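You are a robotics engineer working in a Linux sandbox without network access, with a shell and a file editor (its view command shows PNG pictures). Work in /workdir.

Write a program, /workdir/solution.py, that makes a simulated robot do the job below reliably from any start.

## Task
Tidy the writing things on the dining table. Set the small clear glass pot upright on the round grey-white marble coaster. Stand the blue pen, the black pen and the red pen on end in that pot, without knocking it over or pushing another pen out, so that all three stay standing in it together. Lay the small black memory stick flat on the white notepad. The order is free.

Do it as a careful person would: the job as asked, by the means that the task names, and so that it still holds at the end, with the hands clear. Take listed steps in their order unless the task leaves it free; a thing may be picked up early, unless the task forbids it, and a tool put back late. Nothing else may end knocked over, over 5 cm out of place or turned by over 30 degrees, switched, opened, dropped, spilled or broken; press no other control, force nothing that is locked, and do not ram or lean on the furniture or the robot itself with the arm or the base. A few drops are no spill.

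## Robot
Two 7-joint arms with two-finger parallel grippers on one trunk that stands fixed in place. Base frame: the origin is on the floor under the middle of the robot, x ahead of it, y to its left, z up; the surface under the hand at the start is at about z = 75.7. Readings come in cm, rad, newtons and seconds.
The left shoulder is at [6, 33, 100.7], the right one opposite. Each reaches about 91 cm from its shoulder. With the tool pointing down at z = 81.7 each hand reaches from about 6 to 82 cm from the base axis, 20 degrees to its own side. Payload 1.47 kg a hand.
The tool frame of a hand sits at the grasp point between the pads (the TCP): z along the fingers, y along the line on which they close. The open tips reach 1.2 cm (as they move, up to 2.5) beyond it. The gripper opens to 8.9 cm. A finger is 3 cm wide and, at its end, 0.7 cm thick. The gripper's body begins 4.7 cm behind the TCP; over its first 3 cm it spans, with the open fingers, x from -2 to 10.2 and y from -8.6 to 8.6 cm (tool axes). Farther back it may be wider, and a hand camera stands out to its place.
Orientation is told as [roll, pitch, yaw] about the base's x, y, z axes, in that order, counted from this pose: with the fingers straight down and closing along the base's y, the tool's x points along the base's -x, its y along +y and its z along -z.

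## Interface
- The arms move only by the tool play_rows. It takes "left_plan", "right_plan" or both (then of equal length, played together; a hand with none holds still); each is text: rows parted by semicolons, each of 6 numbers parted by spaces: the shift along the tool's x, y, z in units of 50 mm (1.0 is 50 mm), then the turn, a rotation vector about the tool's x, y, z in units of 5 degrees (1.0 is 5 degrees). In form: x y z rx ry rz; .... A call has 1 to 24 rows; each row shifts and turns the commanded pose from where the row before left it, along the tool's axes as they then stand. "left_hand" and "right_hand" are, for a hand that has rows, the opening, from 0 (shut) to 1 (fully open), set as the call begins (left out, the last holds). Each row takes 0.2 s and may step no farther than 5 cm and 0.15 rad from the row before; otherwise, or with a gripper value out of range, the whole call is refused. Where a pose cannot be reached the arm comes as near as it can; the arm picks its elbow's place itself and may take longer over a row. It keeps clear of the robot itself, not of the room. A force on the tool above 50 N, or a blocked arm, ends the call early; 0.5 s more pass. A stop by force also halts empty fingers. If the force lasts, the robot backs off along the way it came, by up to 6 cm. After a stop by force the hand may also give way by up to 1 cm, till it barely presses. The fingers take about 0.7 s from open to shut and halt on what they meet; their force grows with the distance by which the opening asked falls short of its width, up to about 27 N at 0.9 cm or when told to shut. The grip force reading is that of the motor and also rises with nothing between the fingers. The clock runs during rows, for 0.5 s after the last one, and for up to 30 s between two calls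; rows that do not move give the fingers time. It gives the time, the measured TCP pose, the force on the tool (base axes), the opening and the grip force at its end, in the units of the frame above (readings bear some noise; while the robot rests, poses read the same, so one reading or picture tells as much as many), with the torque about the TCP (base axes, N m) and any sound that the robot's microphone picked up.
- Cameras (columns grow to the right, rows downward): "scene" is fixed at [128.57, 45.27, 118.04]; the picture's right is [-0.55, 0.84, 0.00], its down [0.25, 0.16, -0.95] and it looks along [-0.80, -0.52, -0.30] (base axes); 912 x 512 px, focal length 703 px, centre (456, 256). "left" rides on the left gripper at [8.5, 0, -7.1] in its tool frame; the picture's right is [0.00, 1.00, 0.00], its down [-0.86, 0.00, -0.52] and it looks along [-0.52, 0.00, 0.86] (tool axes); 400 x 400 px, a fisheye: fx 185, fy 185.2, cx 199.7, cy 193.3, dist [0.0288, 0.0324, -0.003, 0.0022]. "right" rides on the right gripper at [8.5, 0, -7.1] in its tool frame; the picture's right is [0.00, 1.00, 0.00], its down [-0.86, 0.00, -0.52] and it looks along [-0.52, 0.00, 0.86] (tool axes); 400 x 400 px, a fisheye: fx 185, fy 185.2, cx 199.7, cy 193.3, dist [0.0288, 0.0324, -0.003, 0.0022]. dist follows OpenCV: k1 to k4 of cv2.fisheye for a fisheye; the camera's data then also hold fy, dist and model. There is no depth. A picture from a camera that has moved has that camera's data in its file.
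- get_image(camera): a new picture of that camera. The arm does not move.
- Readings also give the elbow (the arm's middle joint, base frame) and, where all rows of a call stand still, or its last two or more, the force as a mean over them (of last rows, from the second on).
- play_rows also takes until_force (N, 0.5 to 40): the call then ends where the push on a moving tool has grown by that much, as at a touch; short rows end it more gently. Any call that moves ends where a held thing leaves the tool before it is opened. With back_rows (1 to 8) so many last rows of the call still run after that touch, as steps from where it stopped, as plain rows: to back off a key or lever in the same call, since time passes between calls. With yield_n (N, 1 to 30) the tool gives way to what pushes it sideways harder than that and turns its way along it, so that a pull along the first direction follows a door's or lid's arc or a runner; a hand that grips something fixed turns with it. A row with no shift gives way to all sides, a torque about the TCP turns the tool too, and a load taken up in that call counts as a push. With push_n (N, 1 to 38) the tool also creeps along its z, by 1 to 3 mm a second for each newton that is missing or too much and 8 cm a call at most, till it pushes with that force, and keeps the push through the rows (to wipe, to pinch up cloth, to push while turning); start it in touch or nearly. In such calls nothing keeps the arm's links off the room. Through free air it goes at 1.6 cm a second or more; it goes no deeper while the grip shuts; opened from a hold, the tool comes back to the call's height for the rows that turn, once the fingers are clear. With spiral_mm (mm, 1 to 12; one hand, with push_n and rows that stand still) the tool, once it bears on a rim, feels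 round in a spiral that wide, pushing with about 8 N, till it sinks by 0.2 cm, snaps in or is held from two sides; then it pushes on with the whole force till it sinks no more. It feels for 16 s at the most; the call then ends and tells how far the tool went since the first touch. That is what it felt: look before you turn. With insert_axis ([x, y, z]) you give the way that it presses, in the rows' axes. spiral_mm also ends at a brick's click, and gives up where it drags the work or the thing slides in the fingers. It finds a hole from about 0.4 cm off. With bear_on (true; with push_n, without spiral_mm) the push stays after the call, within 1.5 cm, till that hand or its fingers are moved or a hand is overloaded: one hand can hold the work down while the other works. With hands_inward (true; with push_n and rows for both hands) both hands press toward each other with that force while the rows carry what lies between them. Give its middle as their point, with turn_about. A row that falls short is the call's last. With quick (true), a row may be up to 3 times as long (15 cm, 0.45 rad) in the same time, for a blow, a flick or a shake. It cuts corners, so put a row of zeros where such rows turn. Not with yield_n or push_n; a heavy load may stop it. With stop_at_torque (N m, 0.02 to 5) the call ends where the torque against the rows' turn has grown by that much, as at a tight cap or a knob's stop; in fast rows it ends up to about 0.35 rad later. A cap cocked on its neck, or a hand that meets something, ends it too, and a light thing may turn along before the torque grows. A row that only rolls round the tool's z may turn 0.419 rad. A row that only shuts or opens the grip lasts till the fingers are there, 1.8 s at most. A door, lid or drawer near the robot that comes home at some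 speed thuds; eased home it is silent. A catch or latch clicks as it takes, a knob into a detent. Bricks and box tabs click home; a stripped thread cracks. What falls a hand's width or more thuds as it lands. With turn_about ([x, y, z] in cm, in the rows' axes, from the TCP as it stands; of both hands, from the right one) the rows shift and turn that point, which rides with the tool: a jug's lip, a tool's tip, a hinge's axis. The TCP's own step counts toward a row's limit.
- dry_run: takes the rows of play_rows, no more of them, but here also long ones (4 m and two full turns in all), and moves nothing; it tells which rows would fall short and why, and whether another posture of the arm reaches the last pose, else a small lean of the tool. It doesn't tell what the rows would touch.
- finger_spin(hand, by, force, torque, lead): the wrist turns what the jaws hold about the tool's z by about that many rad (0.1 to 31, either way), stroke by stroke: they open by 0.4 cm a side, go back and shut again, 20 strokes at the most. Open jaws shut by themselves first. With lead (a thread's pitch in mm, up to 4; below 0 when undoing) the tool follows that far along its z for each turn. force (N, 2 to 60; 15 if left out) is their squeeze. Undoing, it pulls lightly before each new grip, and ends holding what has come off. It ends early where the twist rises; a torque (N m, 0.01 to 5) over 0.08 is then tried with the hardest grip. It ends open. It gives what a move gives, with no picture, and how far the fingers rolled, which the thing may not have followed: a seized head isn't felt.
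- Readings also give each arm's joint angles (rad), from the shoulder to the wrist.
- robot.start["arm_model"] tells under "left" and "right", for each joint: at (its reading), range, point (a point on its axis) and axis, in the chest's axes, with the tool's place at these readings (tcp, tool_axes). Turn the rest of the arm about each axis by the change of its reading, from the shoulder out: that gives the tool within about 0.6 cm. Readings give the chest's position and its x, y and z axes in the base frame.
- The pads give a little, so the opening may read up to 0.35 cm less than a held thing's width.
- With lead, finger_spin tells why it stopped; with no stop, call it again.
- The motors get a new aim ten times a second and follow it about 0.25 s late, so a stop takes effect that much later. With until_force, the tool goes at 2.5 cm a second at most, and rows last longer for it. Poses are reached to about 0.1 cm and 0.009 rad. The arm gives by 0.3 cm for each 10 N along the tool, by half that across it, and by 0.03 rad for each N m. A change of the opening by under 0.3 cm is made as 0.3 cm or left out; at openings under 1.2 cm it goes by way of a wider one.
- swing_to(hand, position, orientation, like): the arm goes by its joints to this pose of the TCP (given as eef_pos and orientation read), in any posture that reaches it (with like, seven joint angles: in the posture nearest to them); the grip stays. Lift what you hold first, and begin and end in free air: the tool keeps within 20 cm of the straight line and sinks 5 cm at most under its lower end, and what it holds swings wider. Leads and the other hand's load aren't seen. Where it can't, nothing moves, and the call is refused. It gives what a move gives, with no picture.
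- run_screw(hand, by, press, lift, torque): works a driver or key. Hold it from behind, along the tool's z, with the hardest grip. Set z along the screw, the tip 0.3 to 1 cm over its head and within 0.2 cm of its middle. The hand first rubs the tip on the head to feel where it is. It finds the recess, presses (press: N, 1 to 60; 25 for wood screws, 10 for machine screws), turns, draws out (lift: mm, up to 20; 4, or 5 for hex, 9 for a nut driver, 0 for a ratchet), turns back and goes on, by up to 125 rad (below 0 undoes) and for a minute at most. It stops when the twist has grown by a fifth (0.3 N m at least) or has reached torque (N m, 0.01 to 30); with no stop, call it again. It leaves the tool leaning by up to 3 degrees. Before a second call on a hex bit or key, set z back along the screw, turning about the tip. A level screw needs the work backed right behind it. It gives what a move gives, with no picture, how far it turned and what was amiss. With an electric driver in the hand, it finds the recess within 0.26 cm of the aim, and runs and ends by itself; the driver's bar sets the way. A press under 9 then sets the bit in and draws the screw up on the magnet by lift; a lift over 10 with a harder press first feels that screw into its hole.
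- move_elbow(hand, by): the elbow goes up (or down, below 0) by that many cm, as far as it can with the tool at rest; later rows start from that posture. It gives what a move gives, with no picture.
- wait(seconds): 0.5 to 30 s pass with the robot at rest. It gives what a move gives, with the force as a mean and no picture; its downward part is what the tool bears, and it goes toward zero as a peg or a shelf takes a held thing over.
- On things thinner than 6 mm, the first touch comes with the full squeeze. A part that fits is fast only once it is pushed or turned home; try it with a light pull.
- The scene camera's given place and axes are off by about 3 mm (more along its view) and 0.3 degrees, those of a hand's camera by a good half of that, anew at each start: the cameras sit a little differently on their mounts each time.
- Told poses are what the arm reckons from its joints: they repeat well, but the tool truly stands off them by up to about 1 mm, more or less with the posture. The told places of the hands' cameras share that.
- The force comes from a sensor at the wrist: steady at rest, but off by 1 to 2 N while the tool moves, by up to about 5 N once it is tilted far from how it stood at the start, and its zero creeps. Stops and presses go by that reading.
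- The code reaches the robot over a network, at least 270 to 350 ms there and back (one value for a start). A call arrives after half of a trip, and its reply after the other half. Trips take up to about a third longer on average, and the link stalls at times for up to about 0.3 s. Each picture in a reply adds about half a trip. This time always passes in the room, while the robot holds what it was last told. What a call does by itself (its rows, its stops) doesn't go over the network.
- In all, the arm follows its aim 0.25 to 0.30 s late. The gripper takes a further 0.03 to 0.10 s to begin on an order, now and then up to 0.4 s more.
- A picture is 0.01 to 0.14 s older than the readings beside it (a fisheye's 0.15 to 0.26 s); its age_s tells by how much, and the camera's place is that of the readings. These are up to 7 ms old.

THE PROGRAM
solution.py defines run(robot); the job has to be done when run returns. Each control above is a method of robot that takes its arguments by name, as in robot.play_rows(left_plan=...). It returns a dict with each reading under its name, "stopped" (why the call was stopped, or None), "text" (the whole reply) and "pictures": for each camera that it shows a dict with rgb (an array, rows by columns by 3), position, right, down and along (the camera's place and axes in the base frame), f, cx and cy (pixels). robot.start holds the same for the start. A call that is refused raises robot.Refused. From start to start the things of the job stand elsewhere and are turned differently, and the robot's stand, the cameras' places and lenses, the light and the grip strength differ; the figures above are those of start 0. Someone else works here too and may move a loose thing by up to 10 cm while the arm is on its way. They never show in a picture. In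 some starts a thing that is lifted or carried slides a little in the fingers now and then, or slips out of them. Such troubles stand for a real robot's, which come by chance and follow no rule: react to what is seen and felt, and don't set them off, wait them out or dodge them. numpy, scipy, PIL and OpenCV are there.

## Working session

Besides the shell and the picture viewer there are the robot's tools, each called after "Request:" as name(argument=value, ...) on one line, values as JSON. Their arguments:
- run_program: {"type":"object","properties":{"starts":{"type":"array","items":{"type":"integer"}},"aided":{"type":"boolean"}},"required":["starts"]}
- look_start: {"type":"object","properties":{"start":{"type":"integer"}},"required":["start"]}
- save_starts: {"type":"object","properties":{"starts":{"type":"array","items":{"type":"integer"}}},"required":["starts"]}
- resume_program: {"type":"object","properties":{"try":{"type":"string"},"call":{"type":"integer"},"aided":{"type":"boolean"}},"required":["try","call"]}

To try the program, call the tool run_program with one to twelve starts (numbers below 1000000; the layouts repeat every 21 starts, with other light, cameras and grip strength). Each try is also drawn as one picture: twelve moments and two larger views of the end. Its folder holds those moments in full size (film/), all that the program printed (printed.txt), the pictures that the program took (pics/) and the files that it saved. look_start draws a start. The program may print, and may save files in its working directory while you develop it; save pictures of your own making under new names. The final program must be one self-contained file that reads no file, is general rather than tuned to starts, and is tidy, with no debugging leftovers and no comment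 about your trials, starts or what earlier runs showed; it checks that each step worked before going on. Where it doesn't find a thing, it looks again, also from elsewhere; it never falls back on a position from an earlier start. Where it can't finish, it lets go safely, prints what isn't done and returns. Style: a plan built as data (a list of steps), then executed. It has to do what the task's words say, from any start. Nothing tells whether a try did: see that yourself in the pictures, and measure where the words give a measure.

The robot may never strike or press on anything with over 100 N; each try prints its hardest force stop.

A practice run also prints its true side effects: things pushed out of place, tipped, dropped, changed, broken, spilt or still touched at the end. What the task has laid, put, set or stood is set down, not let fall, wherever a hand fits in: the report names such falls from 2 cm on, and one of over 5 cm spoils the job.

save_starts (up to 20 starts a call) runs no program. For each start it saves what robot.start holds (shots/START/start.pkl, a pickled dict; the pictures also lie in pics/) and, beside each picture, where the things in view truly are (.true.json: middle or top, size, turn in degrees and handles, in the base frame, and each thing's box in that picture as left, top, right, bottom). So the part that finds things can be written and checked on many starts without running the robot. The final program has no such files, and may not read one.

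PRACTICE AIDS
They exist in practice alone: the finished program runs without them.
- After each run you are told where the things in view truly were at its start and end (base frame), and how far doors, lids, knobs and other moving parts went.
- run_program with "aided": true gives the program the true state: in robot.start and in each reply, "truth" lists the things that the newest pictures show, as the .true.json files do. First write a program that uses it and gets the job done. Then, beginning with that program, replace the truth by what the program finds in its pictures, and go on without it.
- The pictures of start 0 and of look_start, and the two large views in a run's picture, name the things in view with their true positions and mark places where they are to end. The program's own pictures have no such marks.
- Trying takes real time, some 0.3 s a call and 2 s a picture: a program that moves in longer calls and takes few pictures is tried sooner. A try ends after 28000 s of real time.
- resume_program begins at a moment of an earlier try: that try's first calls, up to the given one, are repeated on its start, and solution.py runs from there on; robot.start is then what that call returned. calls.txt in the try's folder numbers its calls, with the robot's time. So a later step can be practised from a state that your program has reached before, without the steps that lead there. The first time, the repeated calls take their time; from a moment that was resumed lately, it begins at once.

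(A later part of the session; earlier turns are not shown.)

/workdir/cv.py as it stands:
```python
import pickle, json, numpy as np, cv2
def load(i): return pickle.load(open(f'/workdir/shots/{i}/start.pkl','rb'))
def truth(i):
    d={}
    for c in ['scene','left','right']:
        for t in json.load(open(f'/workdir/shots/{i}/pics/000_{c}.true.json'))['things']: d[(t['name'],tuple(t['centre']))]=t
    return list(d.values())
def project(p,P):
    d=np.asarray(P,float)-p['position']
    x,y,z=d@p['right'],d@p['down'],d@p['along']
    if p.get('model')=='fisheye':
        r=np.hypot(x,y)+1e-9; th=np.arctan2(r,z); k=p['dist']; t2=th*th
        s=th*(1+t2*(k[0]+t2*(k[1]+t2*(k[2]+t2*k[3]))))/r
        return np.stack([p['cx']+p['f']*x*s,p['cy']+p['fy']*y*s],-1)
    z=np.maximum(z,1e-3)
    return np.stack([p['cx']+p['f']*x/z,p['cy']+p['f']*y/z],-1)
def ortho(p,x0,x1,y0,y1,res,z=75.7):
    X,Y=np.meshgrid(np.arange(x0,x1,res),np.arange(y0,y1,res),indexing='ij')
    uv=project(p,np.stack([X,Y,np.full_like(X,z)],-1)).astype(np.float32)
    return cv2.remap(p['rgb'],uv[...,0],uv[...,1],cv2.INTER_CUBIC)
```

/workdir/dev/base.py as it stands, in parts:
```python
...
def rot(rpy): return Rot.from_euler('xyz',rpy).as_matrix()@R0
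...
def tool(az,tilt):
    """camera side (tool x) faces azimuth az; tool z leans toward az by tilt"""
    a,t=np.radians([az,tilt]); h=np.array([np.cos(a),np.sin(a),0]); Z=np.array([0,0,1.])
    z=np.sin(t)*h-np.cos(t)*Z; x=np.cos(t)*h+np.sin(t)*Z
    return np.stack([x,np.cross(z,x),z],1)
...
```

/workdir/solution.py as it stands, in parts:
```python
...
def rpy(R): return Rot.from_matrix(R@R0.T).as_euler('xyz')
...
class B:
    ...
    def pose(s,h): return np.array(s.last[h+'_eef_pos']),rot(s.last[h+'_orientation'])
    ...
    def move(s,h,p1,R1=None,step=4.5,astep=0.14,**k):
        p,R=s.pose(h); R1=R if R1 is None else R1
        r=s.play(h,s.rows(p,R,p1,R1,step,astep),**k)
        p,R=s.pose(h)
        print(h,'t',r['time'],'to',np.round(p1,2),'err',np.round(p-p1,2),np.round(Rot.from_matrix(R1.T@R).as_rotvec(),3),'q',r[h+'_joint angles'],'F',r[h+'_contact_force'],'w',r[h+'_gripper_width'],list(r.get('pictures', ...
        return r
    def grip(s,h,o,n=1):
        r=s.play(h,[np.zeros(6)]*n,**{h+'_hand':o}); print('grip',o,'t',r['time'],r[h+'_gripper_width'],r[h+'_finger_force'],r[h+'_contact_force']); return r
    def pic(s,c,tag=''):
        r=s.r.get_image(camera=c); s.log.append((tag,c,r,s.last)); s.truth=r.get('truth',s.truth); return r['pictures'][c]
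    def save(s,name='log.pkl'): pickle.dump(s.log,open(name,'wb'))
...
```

View /workdir/runs/003_start0/film.png

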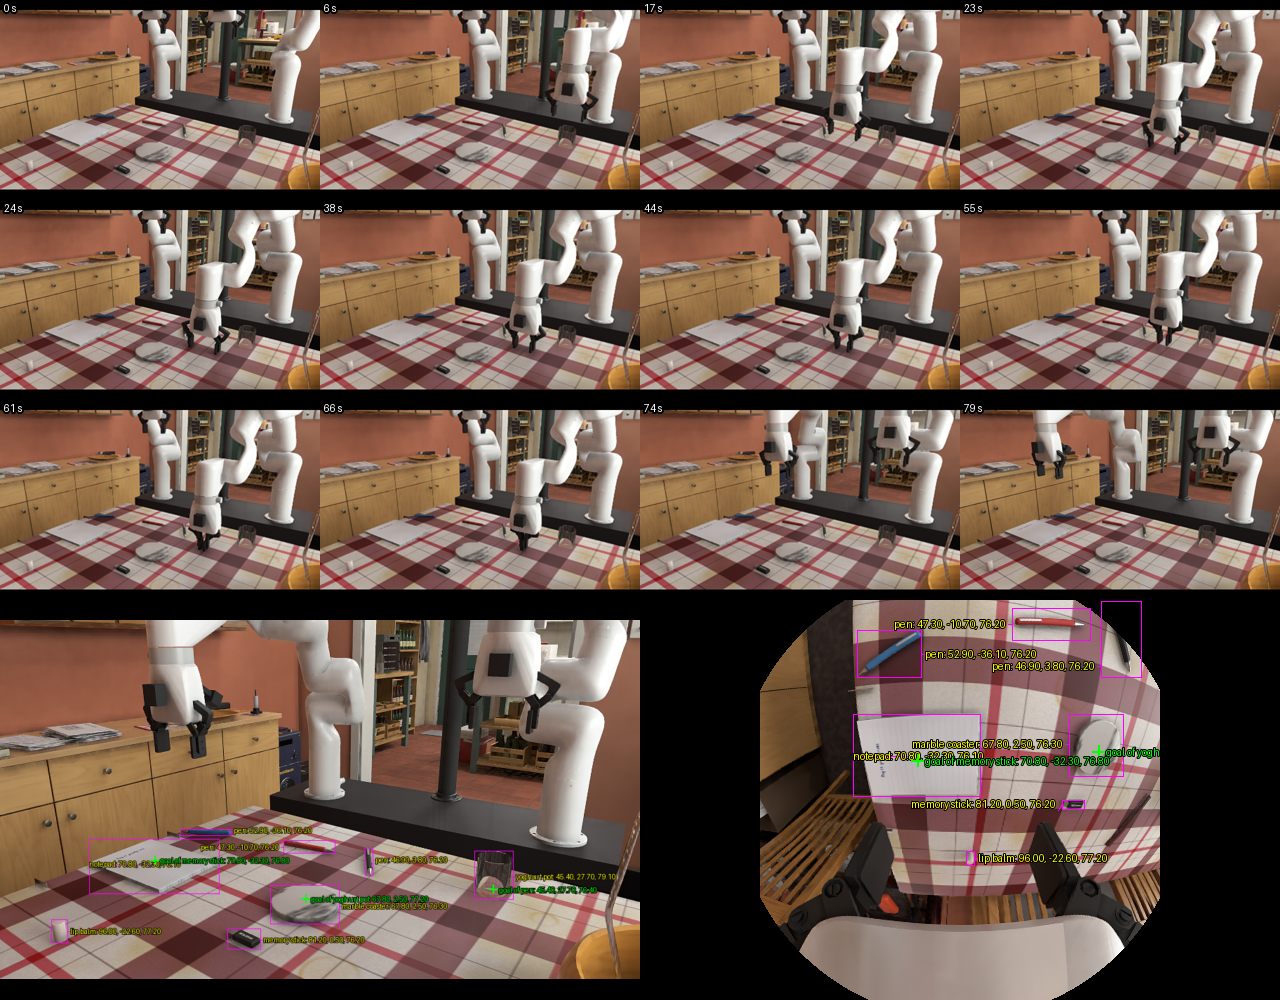

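```bash
cd /workdir; cat > showlog.py <<'E'
import pickle, sys, numpy as np, cv2
log=pickle.load(open(sys.argv[1]+'/log.pkl','rb'))
sel=sys.argv[2].split(',') if len(sys.argv)>2 and sys.argv[2]!='all' else None
sc=float(sys.argv[3]) if len(sys.argv)>3 else 1.5
nc=int(sys.argv[4]) if len(sys.argv)>4 else 3
ims=[]
for i,(tag,c,r,last) in enumerate(log):
    if c=='scene': continue
    if sel and tag not in sel and str(i) not in sel: continue
    im=cv2.resize(r['pictures'][c]['rgb'],None,fx=sc,fy=sc,interpolation=cv2.INTER_CUBIC); cv2.putText(im,f'{i} {tag}',(5,20),0,0.7,(0,255,0),2); ims.append(im)
while len(ims)%nc: ims.append(ims[0]*0)
cv2.imwrite('v/l.jpg',np.vstack([np.hstack(ims[i:i+nc]) for i in range(0,len(ims),nc)])[:,:,::-1],[1,92])
E
python3 showlog.py runs/003_start0 a,b,c,d,e,f,open0.40,open0.12,g 1.4
```

```text
(no output)
```

View /workdir/v/l.jpg

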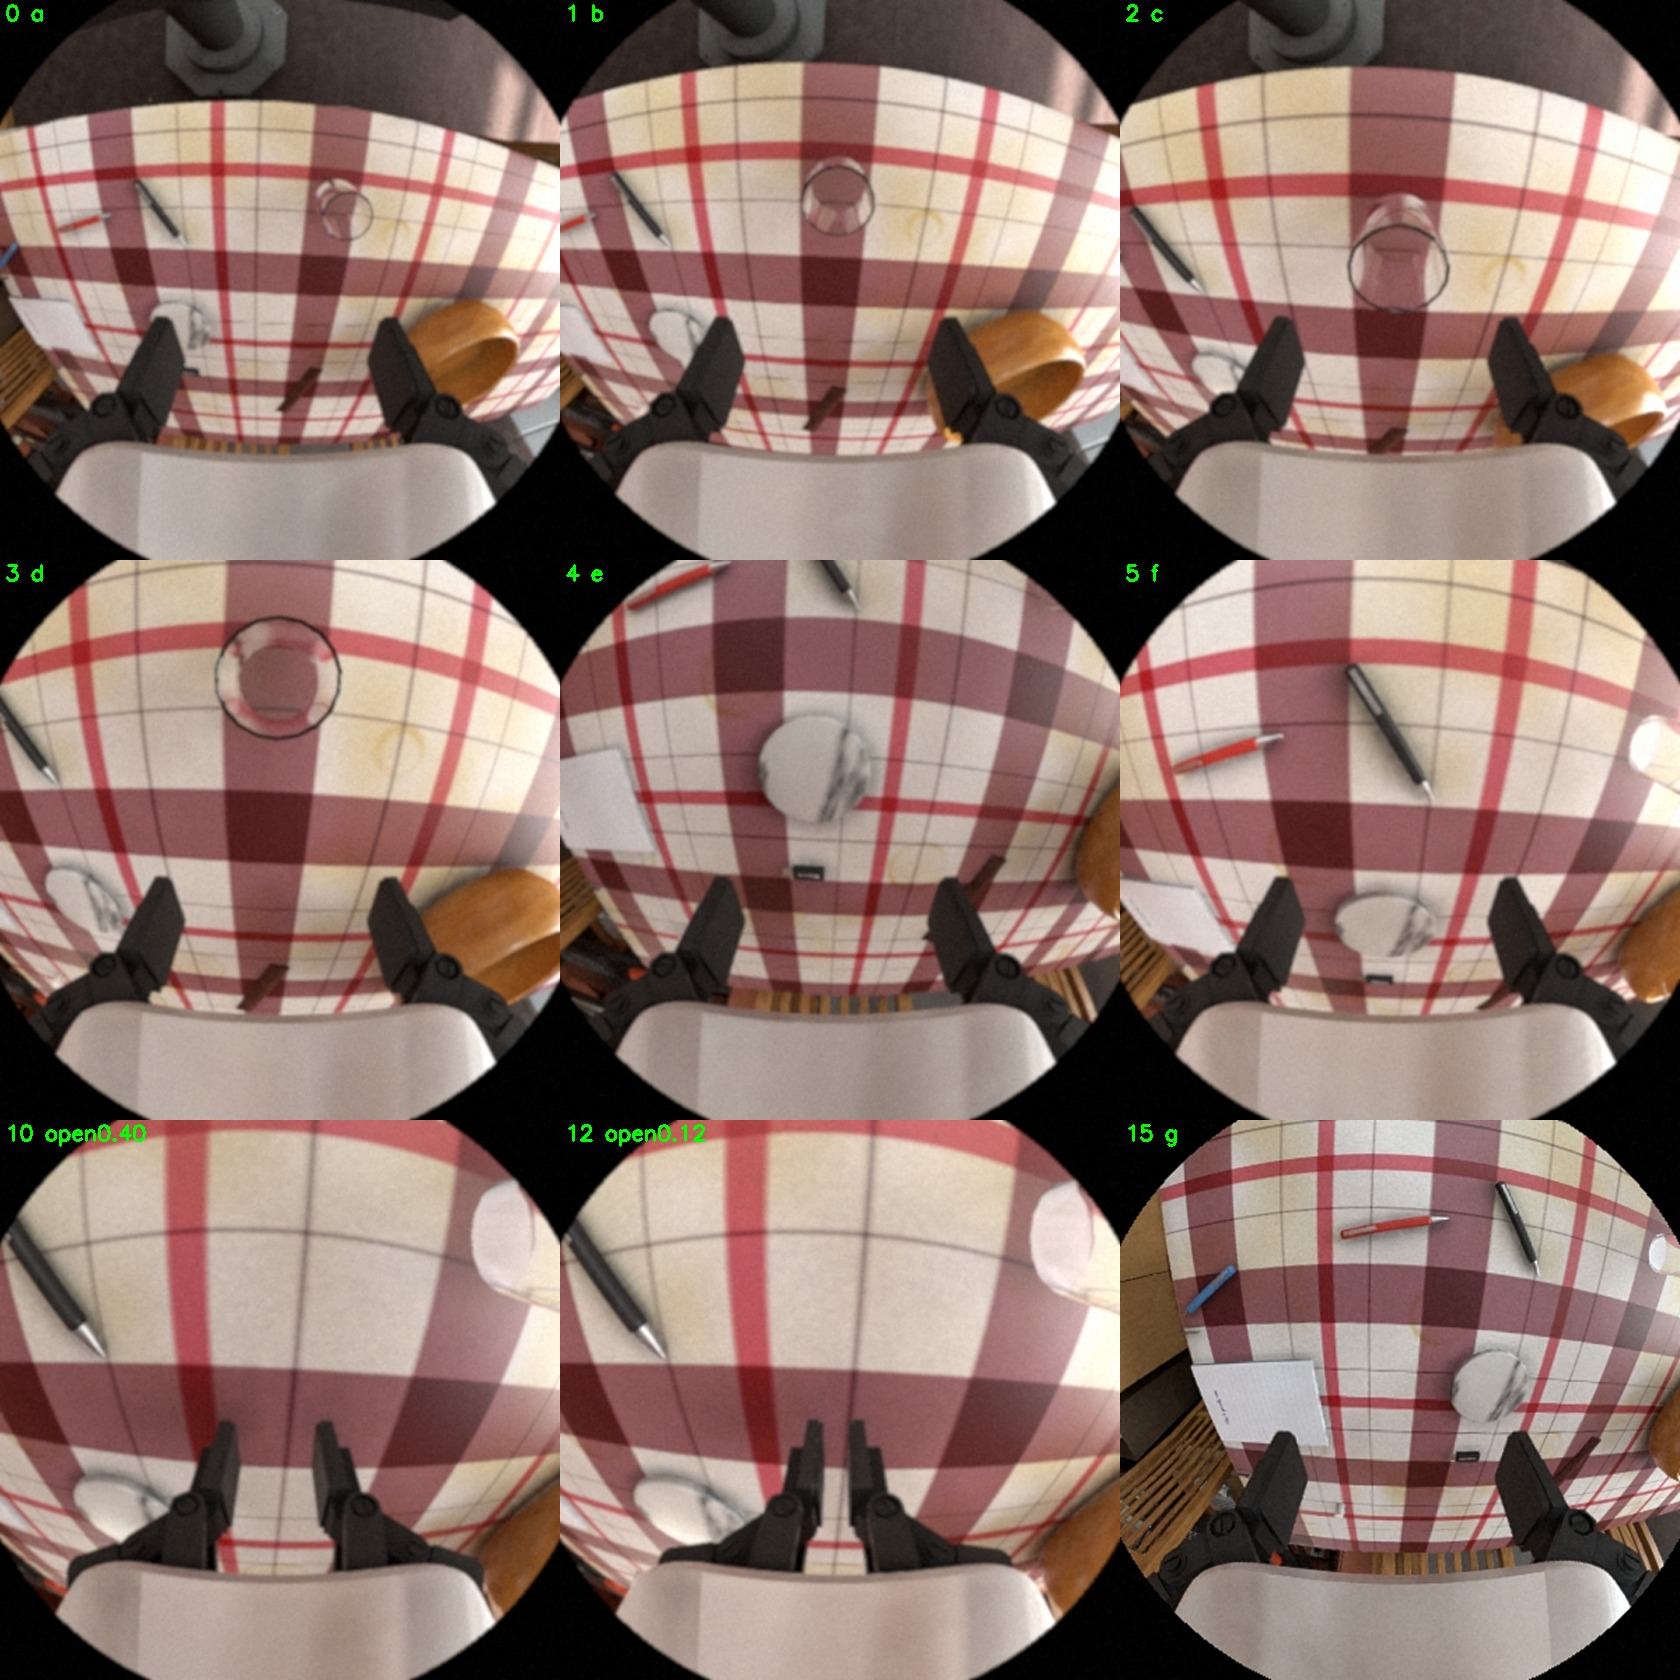

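```bash
cd /workdir; cat > dev/kin.py <<'E'
class Chain:
    def __init__(self, model, origin):
        self.at = np.array(model["at"])
        self.low, self.high = np.array(model["range"]).T
        self.points = np.array(model["point"]) + origin
        axes = np.array(model["axis"]); self.axes = axes/np.linalg.norm(axes,axis=1,keepdims=True)
        self.tcp = np.array(model["tcp"]) + origin
        self.frame = Rot.from_matrix(np.array(model["tool_axes"]).T).as_matrix()
        self.K = np.array([np.cross(np.eye(3), a) for a in self.axes])
    def forward(self, q):
        q = np.atleast_2d(q); d = (q - self.at)[..., None, None]
        turns = np.eye(3) + np.sin(d)*self.K + (1-np.cos(d))*(self.K@self.K)
        R = np.broadcast_to(np.eye(3), (len(q),3,3)); t = np.zeros((len(q),3))
        pts=[]; axs=[]
        for j in range(7):
            pts.append(R@self.points[j]+t); axs.append(R@self.axes[j])
            R = R@turns[:,j]; t = pts[-1]-R@self.points[j]
        return R@self.tcp+t, R@self.frame, np.stack(pts,1), np.stack(axs,1)
    def solve(self, p, R, seed, steps=60, pull=0.15):
        q=np.array(np.atleast_2d(seed),float)
        for i in range(steps):
            p0,R0_,pts,axs=self.forward(q)
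            e=np.concatenate([(p-p0)/30, Rot.from_matrix(R@R0_.transpose(0,2,1)).as_rotvec()],1)
            J=np.concatenate([np.cross(axs,p0[:,None]-pts)/30,axs],2).transpose(0,2,1)
            want=np.zeros_like(q)
            if i<steps-10:
                want[:,2]=-pull*q[:,2]
                want+= 0.5*(np.clip(q,self.low+0.3,self.high-0.3)-q)
            dq=want+(J.transpose(0,2,1)@np.linalg.solve(J@J.transpose(0,2,1)+1e-3*np.eye(6),(e-(J@want[...,None])[...,0])[...,None]))[...,0]
            dq*=np.minimum(1,0.4/np.maximum(np.abs(dq).max(1,keepdims=True),1e-9))
            q=np.clip(q+dq,self.low+0.05,self.high-0.05)
        return q, np.linalg.norm(e,axis=1)<0.004
E
cat dev/base.py dev/kin.py > dev/lib1.py; python3 -c "
from dev.lib1 import *
import cv
s=cv.load(0)
log=pickle.load(open('runs/003_start0/log.pkl','rb'))
for h in ['left','right']:
    c=Chain(s['arm_model'][h],np.array(s['chest position']))
    for tag,cam,r,last in log[::3]:
        p,R,pts,ax=c.forward(last[h+'_joint angles'])
        print(h,np.round(p[0]-last[h+'_eef_pos'],2),np.round(Rot.from_matrix(R[0].T@rot(last[h+'_orientation'])).as_rotvec(),3),np.round(pts[0,3]-last[h+'_elbow'],2))
    print(np.round(c.forward(np.zeros(7))[2],2), c.forward(np.zeros(7))[3].round(2), c.forward(np.zeros(7))[0], c.forward(np.zeros(7))[1].round(2))
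    for az,t in [(0,0),(0,20),(0,40),(90,20),(-90,20),(180,-60),(90,-60),(-90,-60),(135,-60),(-135,-60)]:
        seeds=np.array([[0.5,0.3,0,1.9,a,b,d] for a in (-2,0,2) for b in (-0.8,0.8) for d in (-2,0,2)])
        q,ok=c.solve(np.array([57,5,87.]),tool(az,t),seeds)
        print(az,t,np.unique(np.round(q[ok],1),axis=0).tolist())
"
python3 - <<'E'
import cv, numpy as np
def outline(t):
    c=np.array(t['centre'][:2]); a=np.radians(t['yaw']); u=np.array([np.cos(a),np.sin(a)]); v=np.array([-u[1],u[0]]); s=t['size']
    if t['name'] in('yoghurt pot','marble coaster','fruit bowl'):
        th=np.linspace(0,6.283,100); return c+s[0]/2*np.c_[np.cos(th),np.sin(th)]
    k=np.linspace(-.5,.5,60)[:,None]
    return np.vstack([c+k*s[0]*u+sg*s[1]/2*v for sg in(-1,1)]+[c+k*s[1]*v+sg*s[0]/2*u for sg in(-1,1)])
for i in range(21):
    T=cv.truth(i); o=[]
    for a in range(len(T)):
        for b in range(a):
            d=np.linalg.norm(outline(T[a])[:,None]-outline(T[b])[None],axis=2).min()
            if d<5: o.append(f"{T[a]['name']}-{T[b]['name']} {d:.1f}")
    print(i,o)
E
```

```text
left [-0.03 -0.01 -0.02] [ 0.001  0.    -0.   ] [ 0.04 -0.03  0.03]
left [ 0.01 -0.05  0.01] [-0.     0.001  0.   ] [ 0.01 -0.04  0.04]
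left [0.02 0.05 0.01] [ 0.001 -0.     0.001] [-0.06 -0.03 -0.03]
left [ 0.03 -0.01  0.03] [ 0.     0.001 -0.   ] [-0.05 -0.01 -0.  ]
left [-0.05 -0.07 -0.01] [ 0.    -0.001 -0.001] [ 0.01 -0.01 -0.02]
left [-0.   -0.01  0.02] [-0.     0.    -0.001] [-0.    0.01  0.01]
[[[  6.    33.01 100.7 ]
  [  6.    33.01 100.7 ]
  [  6.    33.01 130.  ]
  [ 11.25  33.01 130.  ]
  [  3.5   33.01 164.25]
  [  3.5   33.01 164.25]
  [ -4.1   33.01 173.94]]] [[[ 0.  0. -1.]
  [ 0.  1.  0.]
  [-0.  0. -1.]
  [-0.  1. -0.]
  [ 0. -0. -1.]
  [-0.  1.  0.]
  [-0.  0. -1.]]] [[ -4.10678772  33.01301733 188.92431614]] [[[-1.  0.  0.]
  [-0. -1. -0.]
  [ 0. -0.  1.]]]
0 0 [[0.5, 0.5, 0.0, 1.7, -0.0, 1.0, 0.5]]
0 20 [[0.5, 0.3, 0.0, 2.0, -0.4, 0.5, 0.8], [0.5, 0.7, 0.1, 1.2, 2.8, -0.9, -2.3], [0.6, 0.3, -0.1, 2.0, -0.3, 0.5, 0.8], [0.6, 0.3, -0.0, 2.0, -0.3, 0.5, 0.8], [0.9, 0.8, -0.5, 1.2, -2.9, -0.9, -2.7]]
0 40 [[0.5, 0.3, 0.0, 2.1, -1.3, 0.3, 1.7], [0.8, 0.5, 0.0, 1.8, 2.1, -0.6, -1.5], [0.8, 0.5, -0.0, 1.8, 2.1, -0.5, -1.5], [0.9, 0.5, -0.1, 1.8, 2.2, -0.5, -1.5], [1.3, 0.7, -0.9, 1.7, -2.9, -0.4, -2.6], [1.5, 0.5, -1.0, 2.3, -0.2, 0.0, 0.9], [1.5, 0.9, -1.3, 1.8, -2.1, -0.5, 3.0], [1.6, 0.6, -1.0, 2.3, 0.4, 0.0, 0.5]]
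90 20 [[0.6, 0.6, 0.0, 1.4, -0.3, 1.3, 2.3]]
-90 20 [[0.1, 1.0, 0.6, 0.9, 2.9, -1.2, 2.1], [0.4, 0.4, 0.0, 1.9, 0.4, 0.8, -1.5], [0.4, 0.4, 0.0, 1.9, 0.5, 0.8, -1.5], [0.4, 1.0, -0.0, 0.9, -2.8, -1.2, 1.8]]
180 -60 [[0.6, 0.3, 0.0, 2.2, -2.1, 0.6, -0.7], [0.9, 0.6, 0.0, 2.2, 1.1, -0.8, 2.7], [0.9, 0.6, -0.0, 2.2, 1.1, -0.8, 2.8], [1.6, 0.8, -0.9, 2.3, 0.8, -0.5, -2.9], [1.6, 0.8, -0.9, 2.3, 0.8, -0.4, -2.9], [1.7, 0.9, -1.2, 2.0, -2.8, -0.1, 0.7], [1.8, 1.1, -1.2, 2.0, 2.7, -0.0, 1.7]]
90 -60 [[-0.5, 1.3, 1.2, 1.3, 3.0, -0.8, -1.4], [0.0, 1.0, 0.1, 1.4, -2.0, -1.1, -2.2], [0.1, 1.0, -0.0, 1.4, -1.9, -1.2, -2.2], [0.2, 0.5, 0.0, 2.0, 1.3, 1.1, 0.8], [2.7, -1.2, -2.1, 1.3, -3.0, -0.8, -1.6]]
-90 -60 []
135 -60 [[-0.8, 0.9, 1.2, 2.1, -2.9, 0.2, -1.2], [-0.8, 0.9, 1.2, 2.1, -2.8, 0.2, -1.3], [-0.2, 0.6, 0.6, 2.4, -0.4, -0.7, 2.9], [-0.2, 0.6, 0.6, 2.4, -0.4, -0.7, 3.0], [0.3, 0.3, 0.1, 2.2, 2.5, 0.4, 0.4], [0.4, 0.3, 0.0, 2.2, 2.5, 0.5, 0.5], [0.4, 0.5, -0.2, 2.3, -0.7, -0.9, -2.9], [0.5, 0.3, 0.0, 2.2, 2.5, 0.5, 0.5]]
-135 -60 [[0.8, 0.6, 0.0, 1.8, -1.2, 1.2, -0.8], [0.8, 0.6, -0.0, 1.8, -1.1, 1.2, -0.8], [0.9, 0.6, -0.0, 1.8, -1.1, 1.2, -0.8], [0.9, 1.2, -0.1, 0.9, 2.1, -1.4, 2.1], [0.9, 1.2, -0.0, 0.9, 2.1, -1.4, 2.1], [1.2, 1.4, -1.2, 0.8, -3.0, -1.2, 1.6]]
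right [0.02 0.05 0.02] [0.001 0.001 0.   ] [-0.02 -0.04  0.  ]
right [0.01 0.05 0.02] [0.001 0.001 0.   ] [-0.02 -0.04  0.  ]
right [ 0.03  0.05 -0.02] [-0.001  0.001  0.   ] [0.   0.01 0.03]
right [ 0.03  0.05 -0.02] [-0.001  0.001  0.   ] [0.   0.01 0.03]
right [ 0.06 -0.   -0.02] [-0.001  0.001 -0.002] [-0.02  0.01  0.03]
right [ 0.03 -0.04 -0.02] [-0.001 -0.    -0.002] [0.04 0.05 0.  ]
[[[  6.   -32.99 100.7 ]
  [  6.   -32.99 100.7 ]
  [  6.   -32.99 130.  ]
  [ 11.26 -32.99 130.  ]
  [  3.5  -32.99 164.25]
  [  3.5  -32.99 164.25]
  [ -4.1  -32.99 173.95]]] [[[ 0.  0.  1.]
  [ 0.  1.  0.]
  [ 0. -0.  1.]
  [-0.  1. -0.]
  [-0.  0.  1.]
  [-0.  1. -0.]
  [-0. -0.  1.]]] [[ -4.09677844 -32.98641892 188.93076934]] [[[-1.  0. -0.]
  [-0. -1. -0.]
  [-0. -0.  1.]]]
0 0 [[0.6, 0.7, 0.0, 1.4, -0.0, 1.1, 0.6], [0.7, 0.7, -0.1, 1.4, 0.0, 1.1, 0.6], [0.7, 0.7, -0.0, 1.4, 0.0, 1.1, 0.6]]
0 20 [[0.7, 0.5, 0.0, 1.8, -0.4, 0.7, 1.0], [0.7, 0.5, -0.0, 1.8, -0.3, 0.6, 0.9], [0.8, 0.5, -0.1, 1.8, -0.3, 0.6, 0.9]]
0 40 [[0.7, 0.4, 0.0, 1.9, -1.1, 0.5, 1.7], [0.8, 0.4, -0.1, 1.9, -1.1, 0.5, 1.6], [0.9, 0.8, 0.0, 1.3, 2.3, -0.8, -1.7], [0.9, 0.8, 0.0, 1.3, 2.3, -0.7, -1.7], [1.0, 0.5, -0.3, 1.9, -1.0, 0.4, 1.6], [1.3, 0.5, -0.7, 2.0, -0.6, 0.3, 1.3], [1.3, 0.9, -0.8, 1.3, -2.9, -0.6, -2.4]]
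90 20 [[0.5, 0.5, 0.0, 1.7, 0.4, 0.8, -1.3], [0.6, 0.5, -0.0, 1.7, 0.4, 0.8, -1.3]]
-90 20 [[0.7, 0.9, -0.0, 0.9, -0.3, 1.5, 2.3], [0.7, 0.9, 0.0, 0.9, -0.3, 1.5, 2.4], [0.7, 0.9, -0.0, 0.9, -0.2, 1.5, 2.3], [0.8, 0.9, -0.0, 0.9, -0.2, 1.5, 2.3]]
180 -60 [[0.8, 0.5, 0.0, 2.0, -1.8, 0.7, -0.8], [1.0, 0.8, 0.0, 1.7, 1.5, -0.8, 2.4], [1.5, 0.9, -0.6, 1.7, 1.8, -0.5, 2.4], [1.7, 1.2, -1.2, 1.5, -2.9, -0.3, 1.0], [1.9, 1.1, -1.2, 2.1, 0.1, -0.1, -2.0], [1.9, 1.1, -1.1, 2.1, 0.5, -0.1, -2.4], [1.9, 1.1, -1.1, 2.1, 0.9, -0.1, -2.7]]
90 -60 []
-90 -60 [[-0.2, 1.3, 1.2, 1.1, 3.0, -0.8, -1.3], [0.2, 1.0, 0.0, 1.2, -1.9, -1.1, -2.1], [0.2, 1.0, 0.1, 1.2, -1.9, -1.0, -2.1], [0.3, 1.0, -0.0, 1.2, -1.9, -1.1, -2.1], [0.4, 0.5, 0.0, 1.8, 1.4, 0.9, 0.9], [0.4, 0.5, -0.0, 1.8, 1.5, 0.9, 0.9]]
135 -60 [[0.4, 2.0, 2.1, 1.4, 3.0, 2.4, -1.5], [1.0, 0.8, 0.0, 1.4, -1.0, 1.4, -1.0]]
-135 -60 [[-0.3, 0.7, 0.9, 1.9, -3.0, 0.2, -0.7], [0.2, 0.6, 0.4, 2.2, -0.1, -0.7, 2.9], [0.2, 0.6, 0.5, 2.2, -0.1, -0.7, 2.9], [0.6, 0.4, 0.0, 2.0, 2.7, 0.3, 0.3], [0.7, 0.6, -0.2, 2.2, -0.4, -0.8, -2.8]]
0 []
1 ['pen-pen 4.0', 'notepad-pen 4.8']
2 ['pen-yoghurt pot 2.3']
3 []
4 ['notepad-pen 3.4']
5 ['notepad-pen 1.3']
6 ['notepad-pen 1.5']
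7 ['marble coaster-yoghurt pot 3.8', 'notepad-pen 4.4']
8 []
9 ['notepad-pen 4.3']
10 ['notepad-pen 2.7']
11 []
12 ['pen-pen 2.0']
13 []
14 ['pen-marble coaster 3.8', 'notepad-pen 1.7']
15 []
16 []
17 []
18 ['pen-marble coaster 4.0', 'notepad-pen 2.8']
19 []
20 []
```

```bash
cd /workdir; cat > dev/e2.py <<'E'
Z=np.array([0,0,1.])
def hv(az): a=np.radians(az); return np.array([np.cos(a),np.sin(a),0])
def run(robot):
    b=B(robot)
    ch={h:Chain(robot.start['arm_model'][h],np.array(robot.start['chest position'])) for h in('left','right')}
    seeds=np.array([[0.5,0.3,0,1.9,a,0.8,d] for a in (-2,-1,0,1,2) for d in (-2,0,2)])
    def swing(h,p,R):
        q0=np.array(b.last[h+'_joint angles'])
        q,ok=ch[h].solve(np.array(p,float),R,np.vstack([seeds,q0]))
        q=q[ok]; q=q[np.argmin(np.abs(q[:,4])+np.abs(q[:,2])*2+5*(q[:,5]<0))]
        t=b.last['time']
        b.last=r=robot.swing_to(hand=h,position=[float(v) for v in p],orientation=[float(v) for v in rpy(R)],like=[float(v) for v in q])
        print('swing',h,'dt',round(r['time']-t,1),'dq',np.round(q-q0,2),'qerr',np.round(r[h+'_joint angles']-q,2),'perr',np.round(r[h+'_eef_pos']-np.array(p),2),r['stopped'],'w',r[h+'_gripper_width'])
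    def tr(names=('pen','yoghurt pot','memory stick')):
        print('   ',[(t['name'][:3],t['centre'],t['yaw'],t['tilt'],t['foot_top_z']) for t in b.last['truth'] if t['name'] in names])
    T0=robot.start['truth']; T={t['name']:t for t in T0}
    # gripper portraits
    swing('left',[72,12,100],tool(33,0)); b.pic('scene','front_open')
    b.grip('left',0.125); b.pic('scene','front_pen')
    swing('left',[72,12,100],tool(123,0)); b.pic('scene','side')
    swing('left',[40,35,105],tool(0,0))
    # stick
    st=T['memory stick']; c=np.array(st['centre']); az=st['yaw']+90; R=tool(az,35)
    corner=np.array([-1.5,0,2.0]); tgt=np.r_[c[:2],75.7]-0.2*hv(az)
    p=tgt-R@corner
    swing('right',p-R[:,2]*8+Z*4,R); b.grip('right',0.8); b.pic('right','stick_pre')
    b.move('right',p+Z*2.0); b.pic('right','stick_near')
    b.move('right',p-Z*0.5,step=0.4,until_force=2.5); p1,_=b.pose('right'); b.move('right',p1+Z*0.45,R)
    b.grip('right',0); tr(); b.pic('right','stick_grip'); b.pic('scene','stick_grip')
    b.move('right',p1+Z*4,step=1.5); tr(); b.pic('right','stick_up')
    n=np.array(T['notepad']['centre']); d=n-c; d[2]=0
    b.move('right',p1+Z*4+d,step=3); tr(); b.pic('right','stick_over')
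    b.move('right',p1+d+Z*0.5,step=0.4,until_force=2.5); tr()
    b.grip('right',0.75); p1,_=b.pose('right'); b.move('right',p1+Z*12); tr(); b.pic('right','stick_done')
    swing('right',[40,-30,105],tool(0,0))
    # pot
    pot=np.array(T['yoghurt pot']['centre']); co=np.array(T['marble coaster']['centre'])
    R=tool(-20,0)
    swing('left',pot+Z*12,R); b.grip('left',1); b.pic('left','pot_pre')
    b.move('left',pot+Z*1.5,step=2); b.pic('left','pot_at'); b.grip('left',0); tr()
    b.move('left',pot+Z*4.5,step=1.5); b.pic('left','pot_up'); tr()
    g=np.r_[co[:2],pot[2]]
    b.move('left',g+Z*4.5,step=2.5); b.pic('left','pot_over'); tr()
    b.move('left',g+Z*2,step=0.4,until_force=2.5); tr()
    b.grip('left',1); b.move('left',g+Z*12,step=2); tr(); b.pic('left','pot_done')
    b.move('left',g+Z*12-8.5*R[:,0]); b.pic('left','pot_top')
    pot=np.array([t for t in b.last['truth'] if t['name']=='yoghurt pot'][0]['centre'])
    floor=np.r_[pot[:2],77.6]
    pens=[t for t in T0 if t['name']=='pen']
    for pen,h,al,side in [(pens[1],'left',20,0),(pens[2],'right',10,-1.3),(pens[0],'right',0,1.3)]:
        o='left' if h=='right' else 'right'
        swing(o,[35,35 if o=='left' else -35,105],tool(0,0))
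        c=np.array(pen['centre']); u=hv(pen['yaw']); R=tool(pen['yaw'],al)
        p=np.r_[c[:2],75.75]-5.4*u-R@np.array([-1.5,0,2.47])
        swing(h,p+Z*10,R); b.grip(h,0.32); b.pic(h,'pen_pre')
        b.move(h,p+Z*1.5); b.move(h,p-Z*0.5,step=0.4,until_force=2.5); p1,_=b.pose(h); b.move(h,p1+Z*0.08,R); print('touch dz',p1-p)
        b.pic(h,'pen_at')
        b.grip(h,0); tr(); pg,Rg=b.pose(h); b.pic(h,'pen_grip')
        tip_t=Rg.T@(np.r_[c[:2],76.25]+6*u-pg)
        b.move(h,p+Z*4,step=1.5); tr(); b.move(h,p+Z*20); b.pic(h,'pen_up')
        psi=0; be=12; R=tool(psi+180,-(90-al-be))
        tip=floor-1.2*hv(psi)+side*hv(psi+90)
        p=tip-R@tip_t
        swing(h,p+Z*13,R); tr(); b.pic(h,'pen_over'); b.pic('scene','pen_over')
        b.move(h,p+Z*7+0.3*hv(psi),step=2); b.pic(h,'pen_mouth'); tr()
        b.move(h,p+Z*1,step=1); tr()
        b.move(h,p-Z*0.7,step=0.3,until_force=1.5); tr(); b.pic(h,'pen_in')
        b.grip(h,0.28); tr(); b.pic(h,'pen_rel'); b.pic('scene','pen_rel')
        p1,_=b.pose(h); b.move(h,p1-R[:,2]*5+Z*3,step=2); b.move(h,p1-R[:,2]*5+Z*12); tr()
        R=tool(-30 if h=='left' else 30,10)
        swing(h,floor+Z*19-8.5*R[:,0],R); b.pic(h,'top'); tr()
    b.pic('scene','end')
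    b.save()
E
cat dev/lib1.py dev/e2.py > solution.py
```

```text
(no output)
```

Request:
run_program(starts=[0], aided=true)

```text
start 0: the program crashed; ended at 0 s after 0 calls; force stops 0; side effects: none; picture: runs/004_start0/film.png
truly, at the start (base frame, cm): yoghurt pot middle [45.4, 27.7, 79.1], turned 9.0 degrees; marble coaster middle [67.8, 2.5, 76.3], turned 70.0 degrees; pen middle [52.9, -36.1, 76.2], turned -63.0 degrees; pen middle [46.9, 3.8, 76.2], turned 30.0 degrees; pen middle [47.3, -10.7, 76.2], turned 98.0 degrees; memory stick middle [81.2, 0.5, 76.2], turned -93.0 degrees; notepad middle [70.8, -32.3, 76.1], turned 180.0 degrees
truly, at the end (base frame, cm): yoghurt pot middle [45.4, 27.7, 79.1], turned 9.0 degrees; marble coaster middle [67.8, 2.5, 76.3], turned 70.0 degrees; pen middle [52.9, -36.1, 76.2], turned -63.0 degrees; pen middle [46.9, 3.8, 76.2], turned 30.0 degrees; pen middle [47.3, -10.7, 76.2], turned 98.0 degrees; memory stick middle [81.2, 0.5, 76.2], turned -93.0 degrees; notepad middle [70.8, -32.3, 76.1], turned 180.0 degrees
Traceback (most recent call last):
  File "solution.py", line 89, in run
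    swing('left',[72,12,100],tool(33,0)); b.pic('scene','front_open')
    ~~~~~^^^^^^^^^^^^^^^^^^^^^^^^^^^^^^^
  File "solution.py", line 81, in swing
    q=q[ok]; q=q[np.argmin(np.abs(q[:,4])+np.abs(q[:,2])*2+5*(q[:,5]<0))]
                 ~~~~~~~~~^^^^^^^^^^^^^^^^^^^^^^^^^^^^^^^^^^^^^^^^^^^^^^
ValueError: attempt to get argmin of an empty sequence
```

```bash
cd /workdir; sed -i 's/\[72,12,100\]/[65,15,98]/g' dev/e2.py; cat dev/lib1.py dev/e2.py > solution.py
```

```text
(no output)
```

Request:
run_program(starts=[0], aided=true)

```text
start 0: the program ran to its end; ended at 190 s after 127 calls; force stops 0; side effects: yoghurt pot tipped; picture: runs/005_start0/film.png
truly, at the start (base frame, cm): yoghurt pot middle [45.4, 27.7, 79.1], turned 9.0 degrees; marble coaster middle [67.8, 2.5, 76.3], turned 70.0 degrees; pen middle [52.9, -36.1, 76.2], turned -63.0 degrees; pen middle [46.9, 3.8, 76.2], turned 30.0 degrees; pen middle [47.3, -10.7, 76.2], turned 98.0 degrees; memory stick middle [81.2, 0.5, 76.2], turned -93.0 degrees; notepad middle [70.8, -32.3, 76.1], turned 180.0 degrees
truly, at the end (base frame, cm): yoghurt pot middle [47.6, 19.2, 78.5], turned 23.0 degrees; marble coaster middle [67.8, 2.5, 76.3], turned 70.0 degrees; pen middle [38.2, 14.4, 76.2], turned -155.0 degrees; pen middle [34.7, 17.3, 76.2], turned -178.0 degrees; pen middle [38.9, 12.9, 76.2], turned -162.0 degrees; memory stick middle [70.8, -32.4, 77.0], turned -94.0 degrees; notepad middle [70.8, -32.3, 76.1], turned 180.0 degrees
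-162.0, 90, [75.7, 76.8]), ('mem', [70.8, -32.4, 77.0], -94.0, 0, [76.5, 77.5])]
right t 177.8 to [45.16 19.74 88.7 ] err [-0.01 -0.03  0.01] [-0.    -0.     0.001] q [1.23, 0.668, 0.016, 1.766, -1.686, 1.21, -0.721] F [-2.7, 0.7, -2.5] w 1.12 []
    [('yog', [47.2, 19.0, 78.6], 20.0, 90, [75.2, 81.9]), ('pen', [45.9, 19.5, 84.8], 179.0, 68, [79.0, 90.6]), ('pen', [34.8, 17.2, 76.2], -179.0, 90, [75.7, 76.8]), ('pen', [38.9, 12.9, 76.2], -162.0, 90, [75.7, 76.8]), ('mem', [70.8, -32.4, 77.0], -94.0, 0, [76.5, 77.5])]
STOP stopped in row 4 (right hand): the force on the tool changed by as much as was asked; the commanded pose now lies on the row's line, as far along as the tool got
right t 179.5 to [45.16 19.74 87.  ] err [-0.01  0.03  1.13] [-0.002  0.002 -0.002] q [1.23, 0.682, 0.016, 1.759, -1.689, 1.21, -0.714] F [-2.5, 0.8, -2.4] w 1.12 []
    [('yog', [47.6, 19.2, 78.5], 23.0, 91, [74.8, 82.3]), ('pen', [45.9, 19.5, 84.2], 180.0, 68, [78.5, 90.0]), ('pen', [34.8, 17.2, 76.2], -179.0, 90, [75.7, 76.8]), ('pen', [38.9, 12.9, 76.2], -162.0, 90, [75.7, 76.8]), ('mem', [70.8, -32.4, 77.0], -94.0, 0, [76.5, 77.5])]
grip 0.28 t 181.5 2.52 0.0 [-2.3, 0.8, -2.3]
    [('yog', [47.5, 19.2, 78.5], 23.0, 91, [74.8, 82.2]), ('pen', [38.2, 14.4, 76.2], -155.0, 180, [75.7, 76.8]), ('pen', [34.7, 17.3, 76.2], -178.0, 90, [75.7, 76.8]), ('pen', [38.9, 12.9, 76.2], -162.0, 90, [75.7, 76.8]), ('mem', [70.8, -32.4, 77.0], -94.0, 0, [76.5, 77.5])]
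right t 184.4 to [40.27 19.77 92.2 ] err [-0.08 -0.03 -0.08] [-0.003  0.002 -0.   ] q [1.29, 0.562, 0.061, 1.841, -1.616, 1.286, -0.761] F [-2.2, 0.8, -2.3] w 2.52 []
right t 185.9 to [ 40.27  19.77 101.2 ] err [ 0.01 -0.01  0.09] [ 0.001 -0.001  0.   ] q [1.272, 0.398, 0.079, 1.834, -1.56, 1.285, -0.939] F [-2.8, 0.8, -2.2] w 2.52 []
    [('yog', [47.6, 19.2, 78.5], 23.0, 91, [74.8, 82.3]), ('pen', [38.2, 14.4, 76.2], -155.0, 180, [75.7, 76.8]), ('pen', [34.7, 17.3, 76.2], -178.0, 90, [75.7, 76.8]), ('pen', [38.9, 12.9, 76.2], -162.0, 90, [75.7, 76.8]), ('mem', [70.8, -32.4, 77.0], -94.0, 0, [76.5, 77.5])]
swing right dt 2.8 dq [-0.29 -0.14 -0.08 -0.03  1.46 -0.36  1.45] qerr [-0.02  0.    0.02 -0.   -0.01 -0.    0.  ] perr [ 0.04 -0.02 -0.01] None w 2.52
    [('yog', [47.6, 19.2, 78.5], 23.0, 91, [74.8, 82.3]), ('pen', [38.2, 14.4, 76.2], -155.0, 180, [75.7, 76.8]), ('pen', [34.7, 17.3, 76.2], -178.0, 90, [75.7, 76.8]), ('pen', [38.9, 12.9, 76.2], -162.0, 90, [75.7, 76.8]), ('mem', [70.8, -32.4, 77.0], -94.0, 0, [76.5, 77.5])]
```

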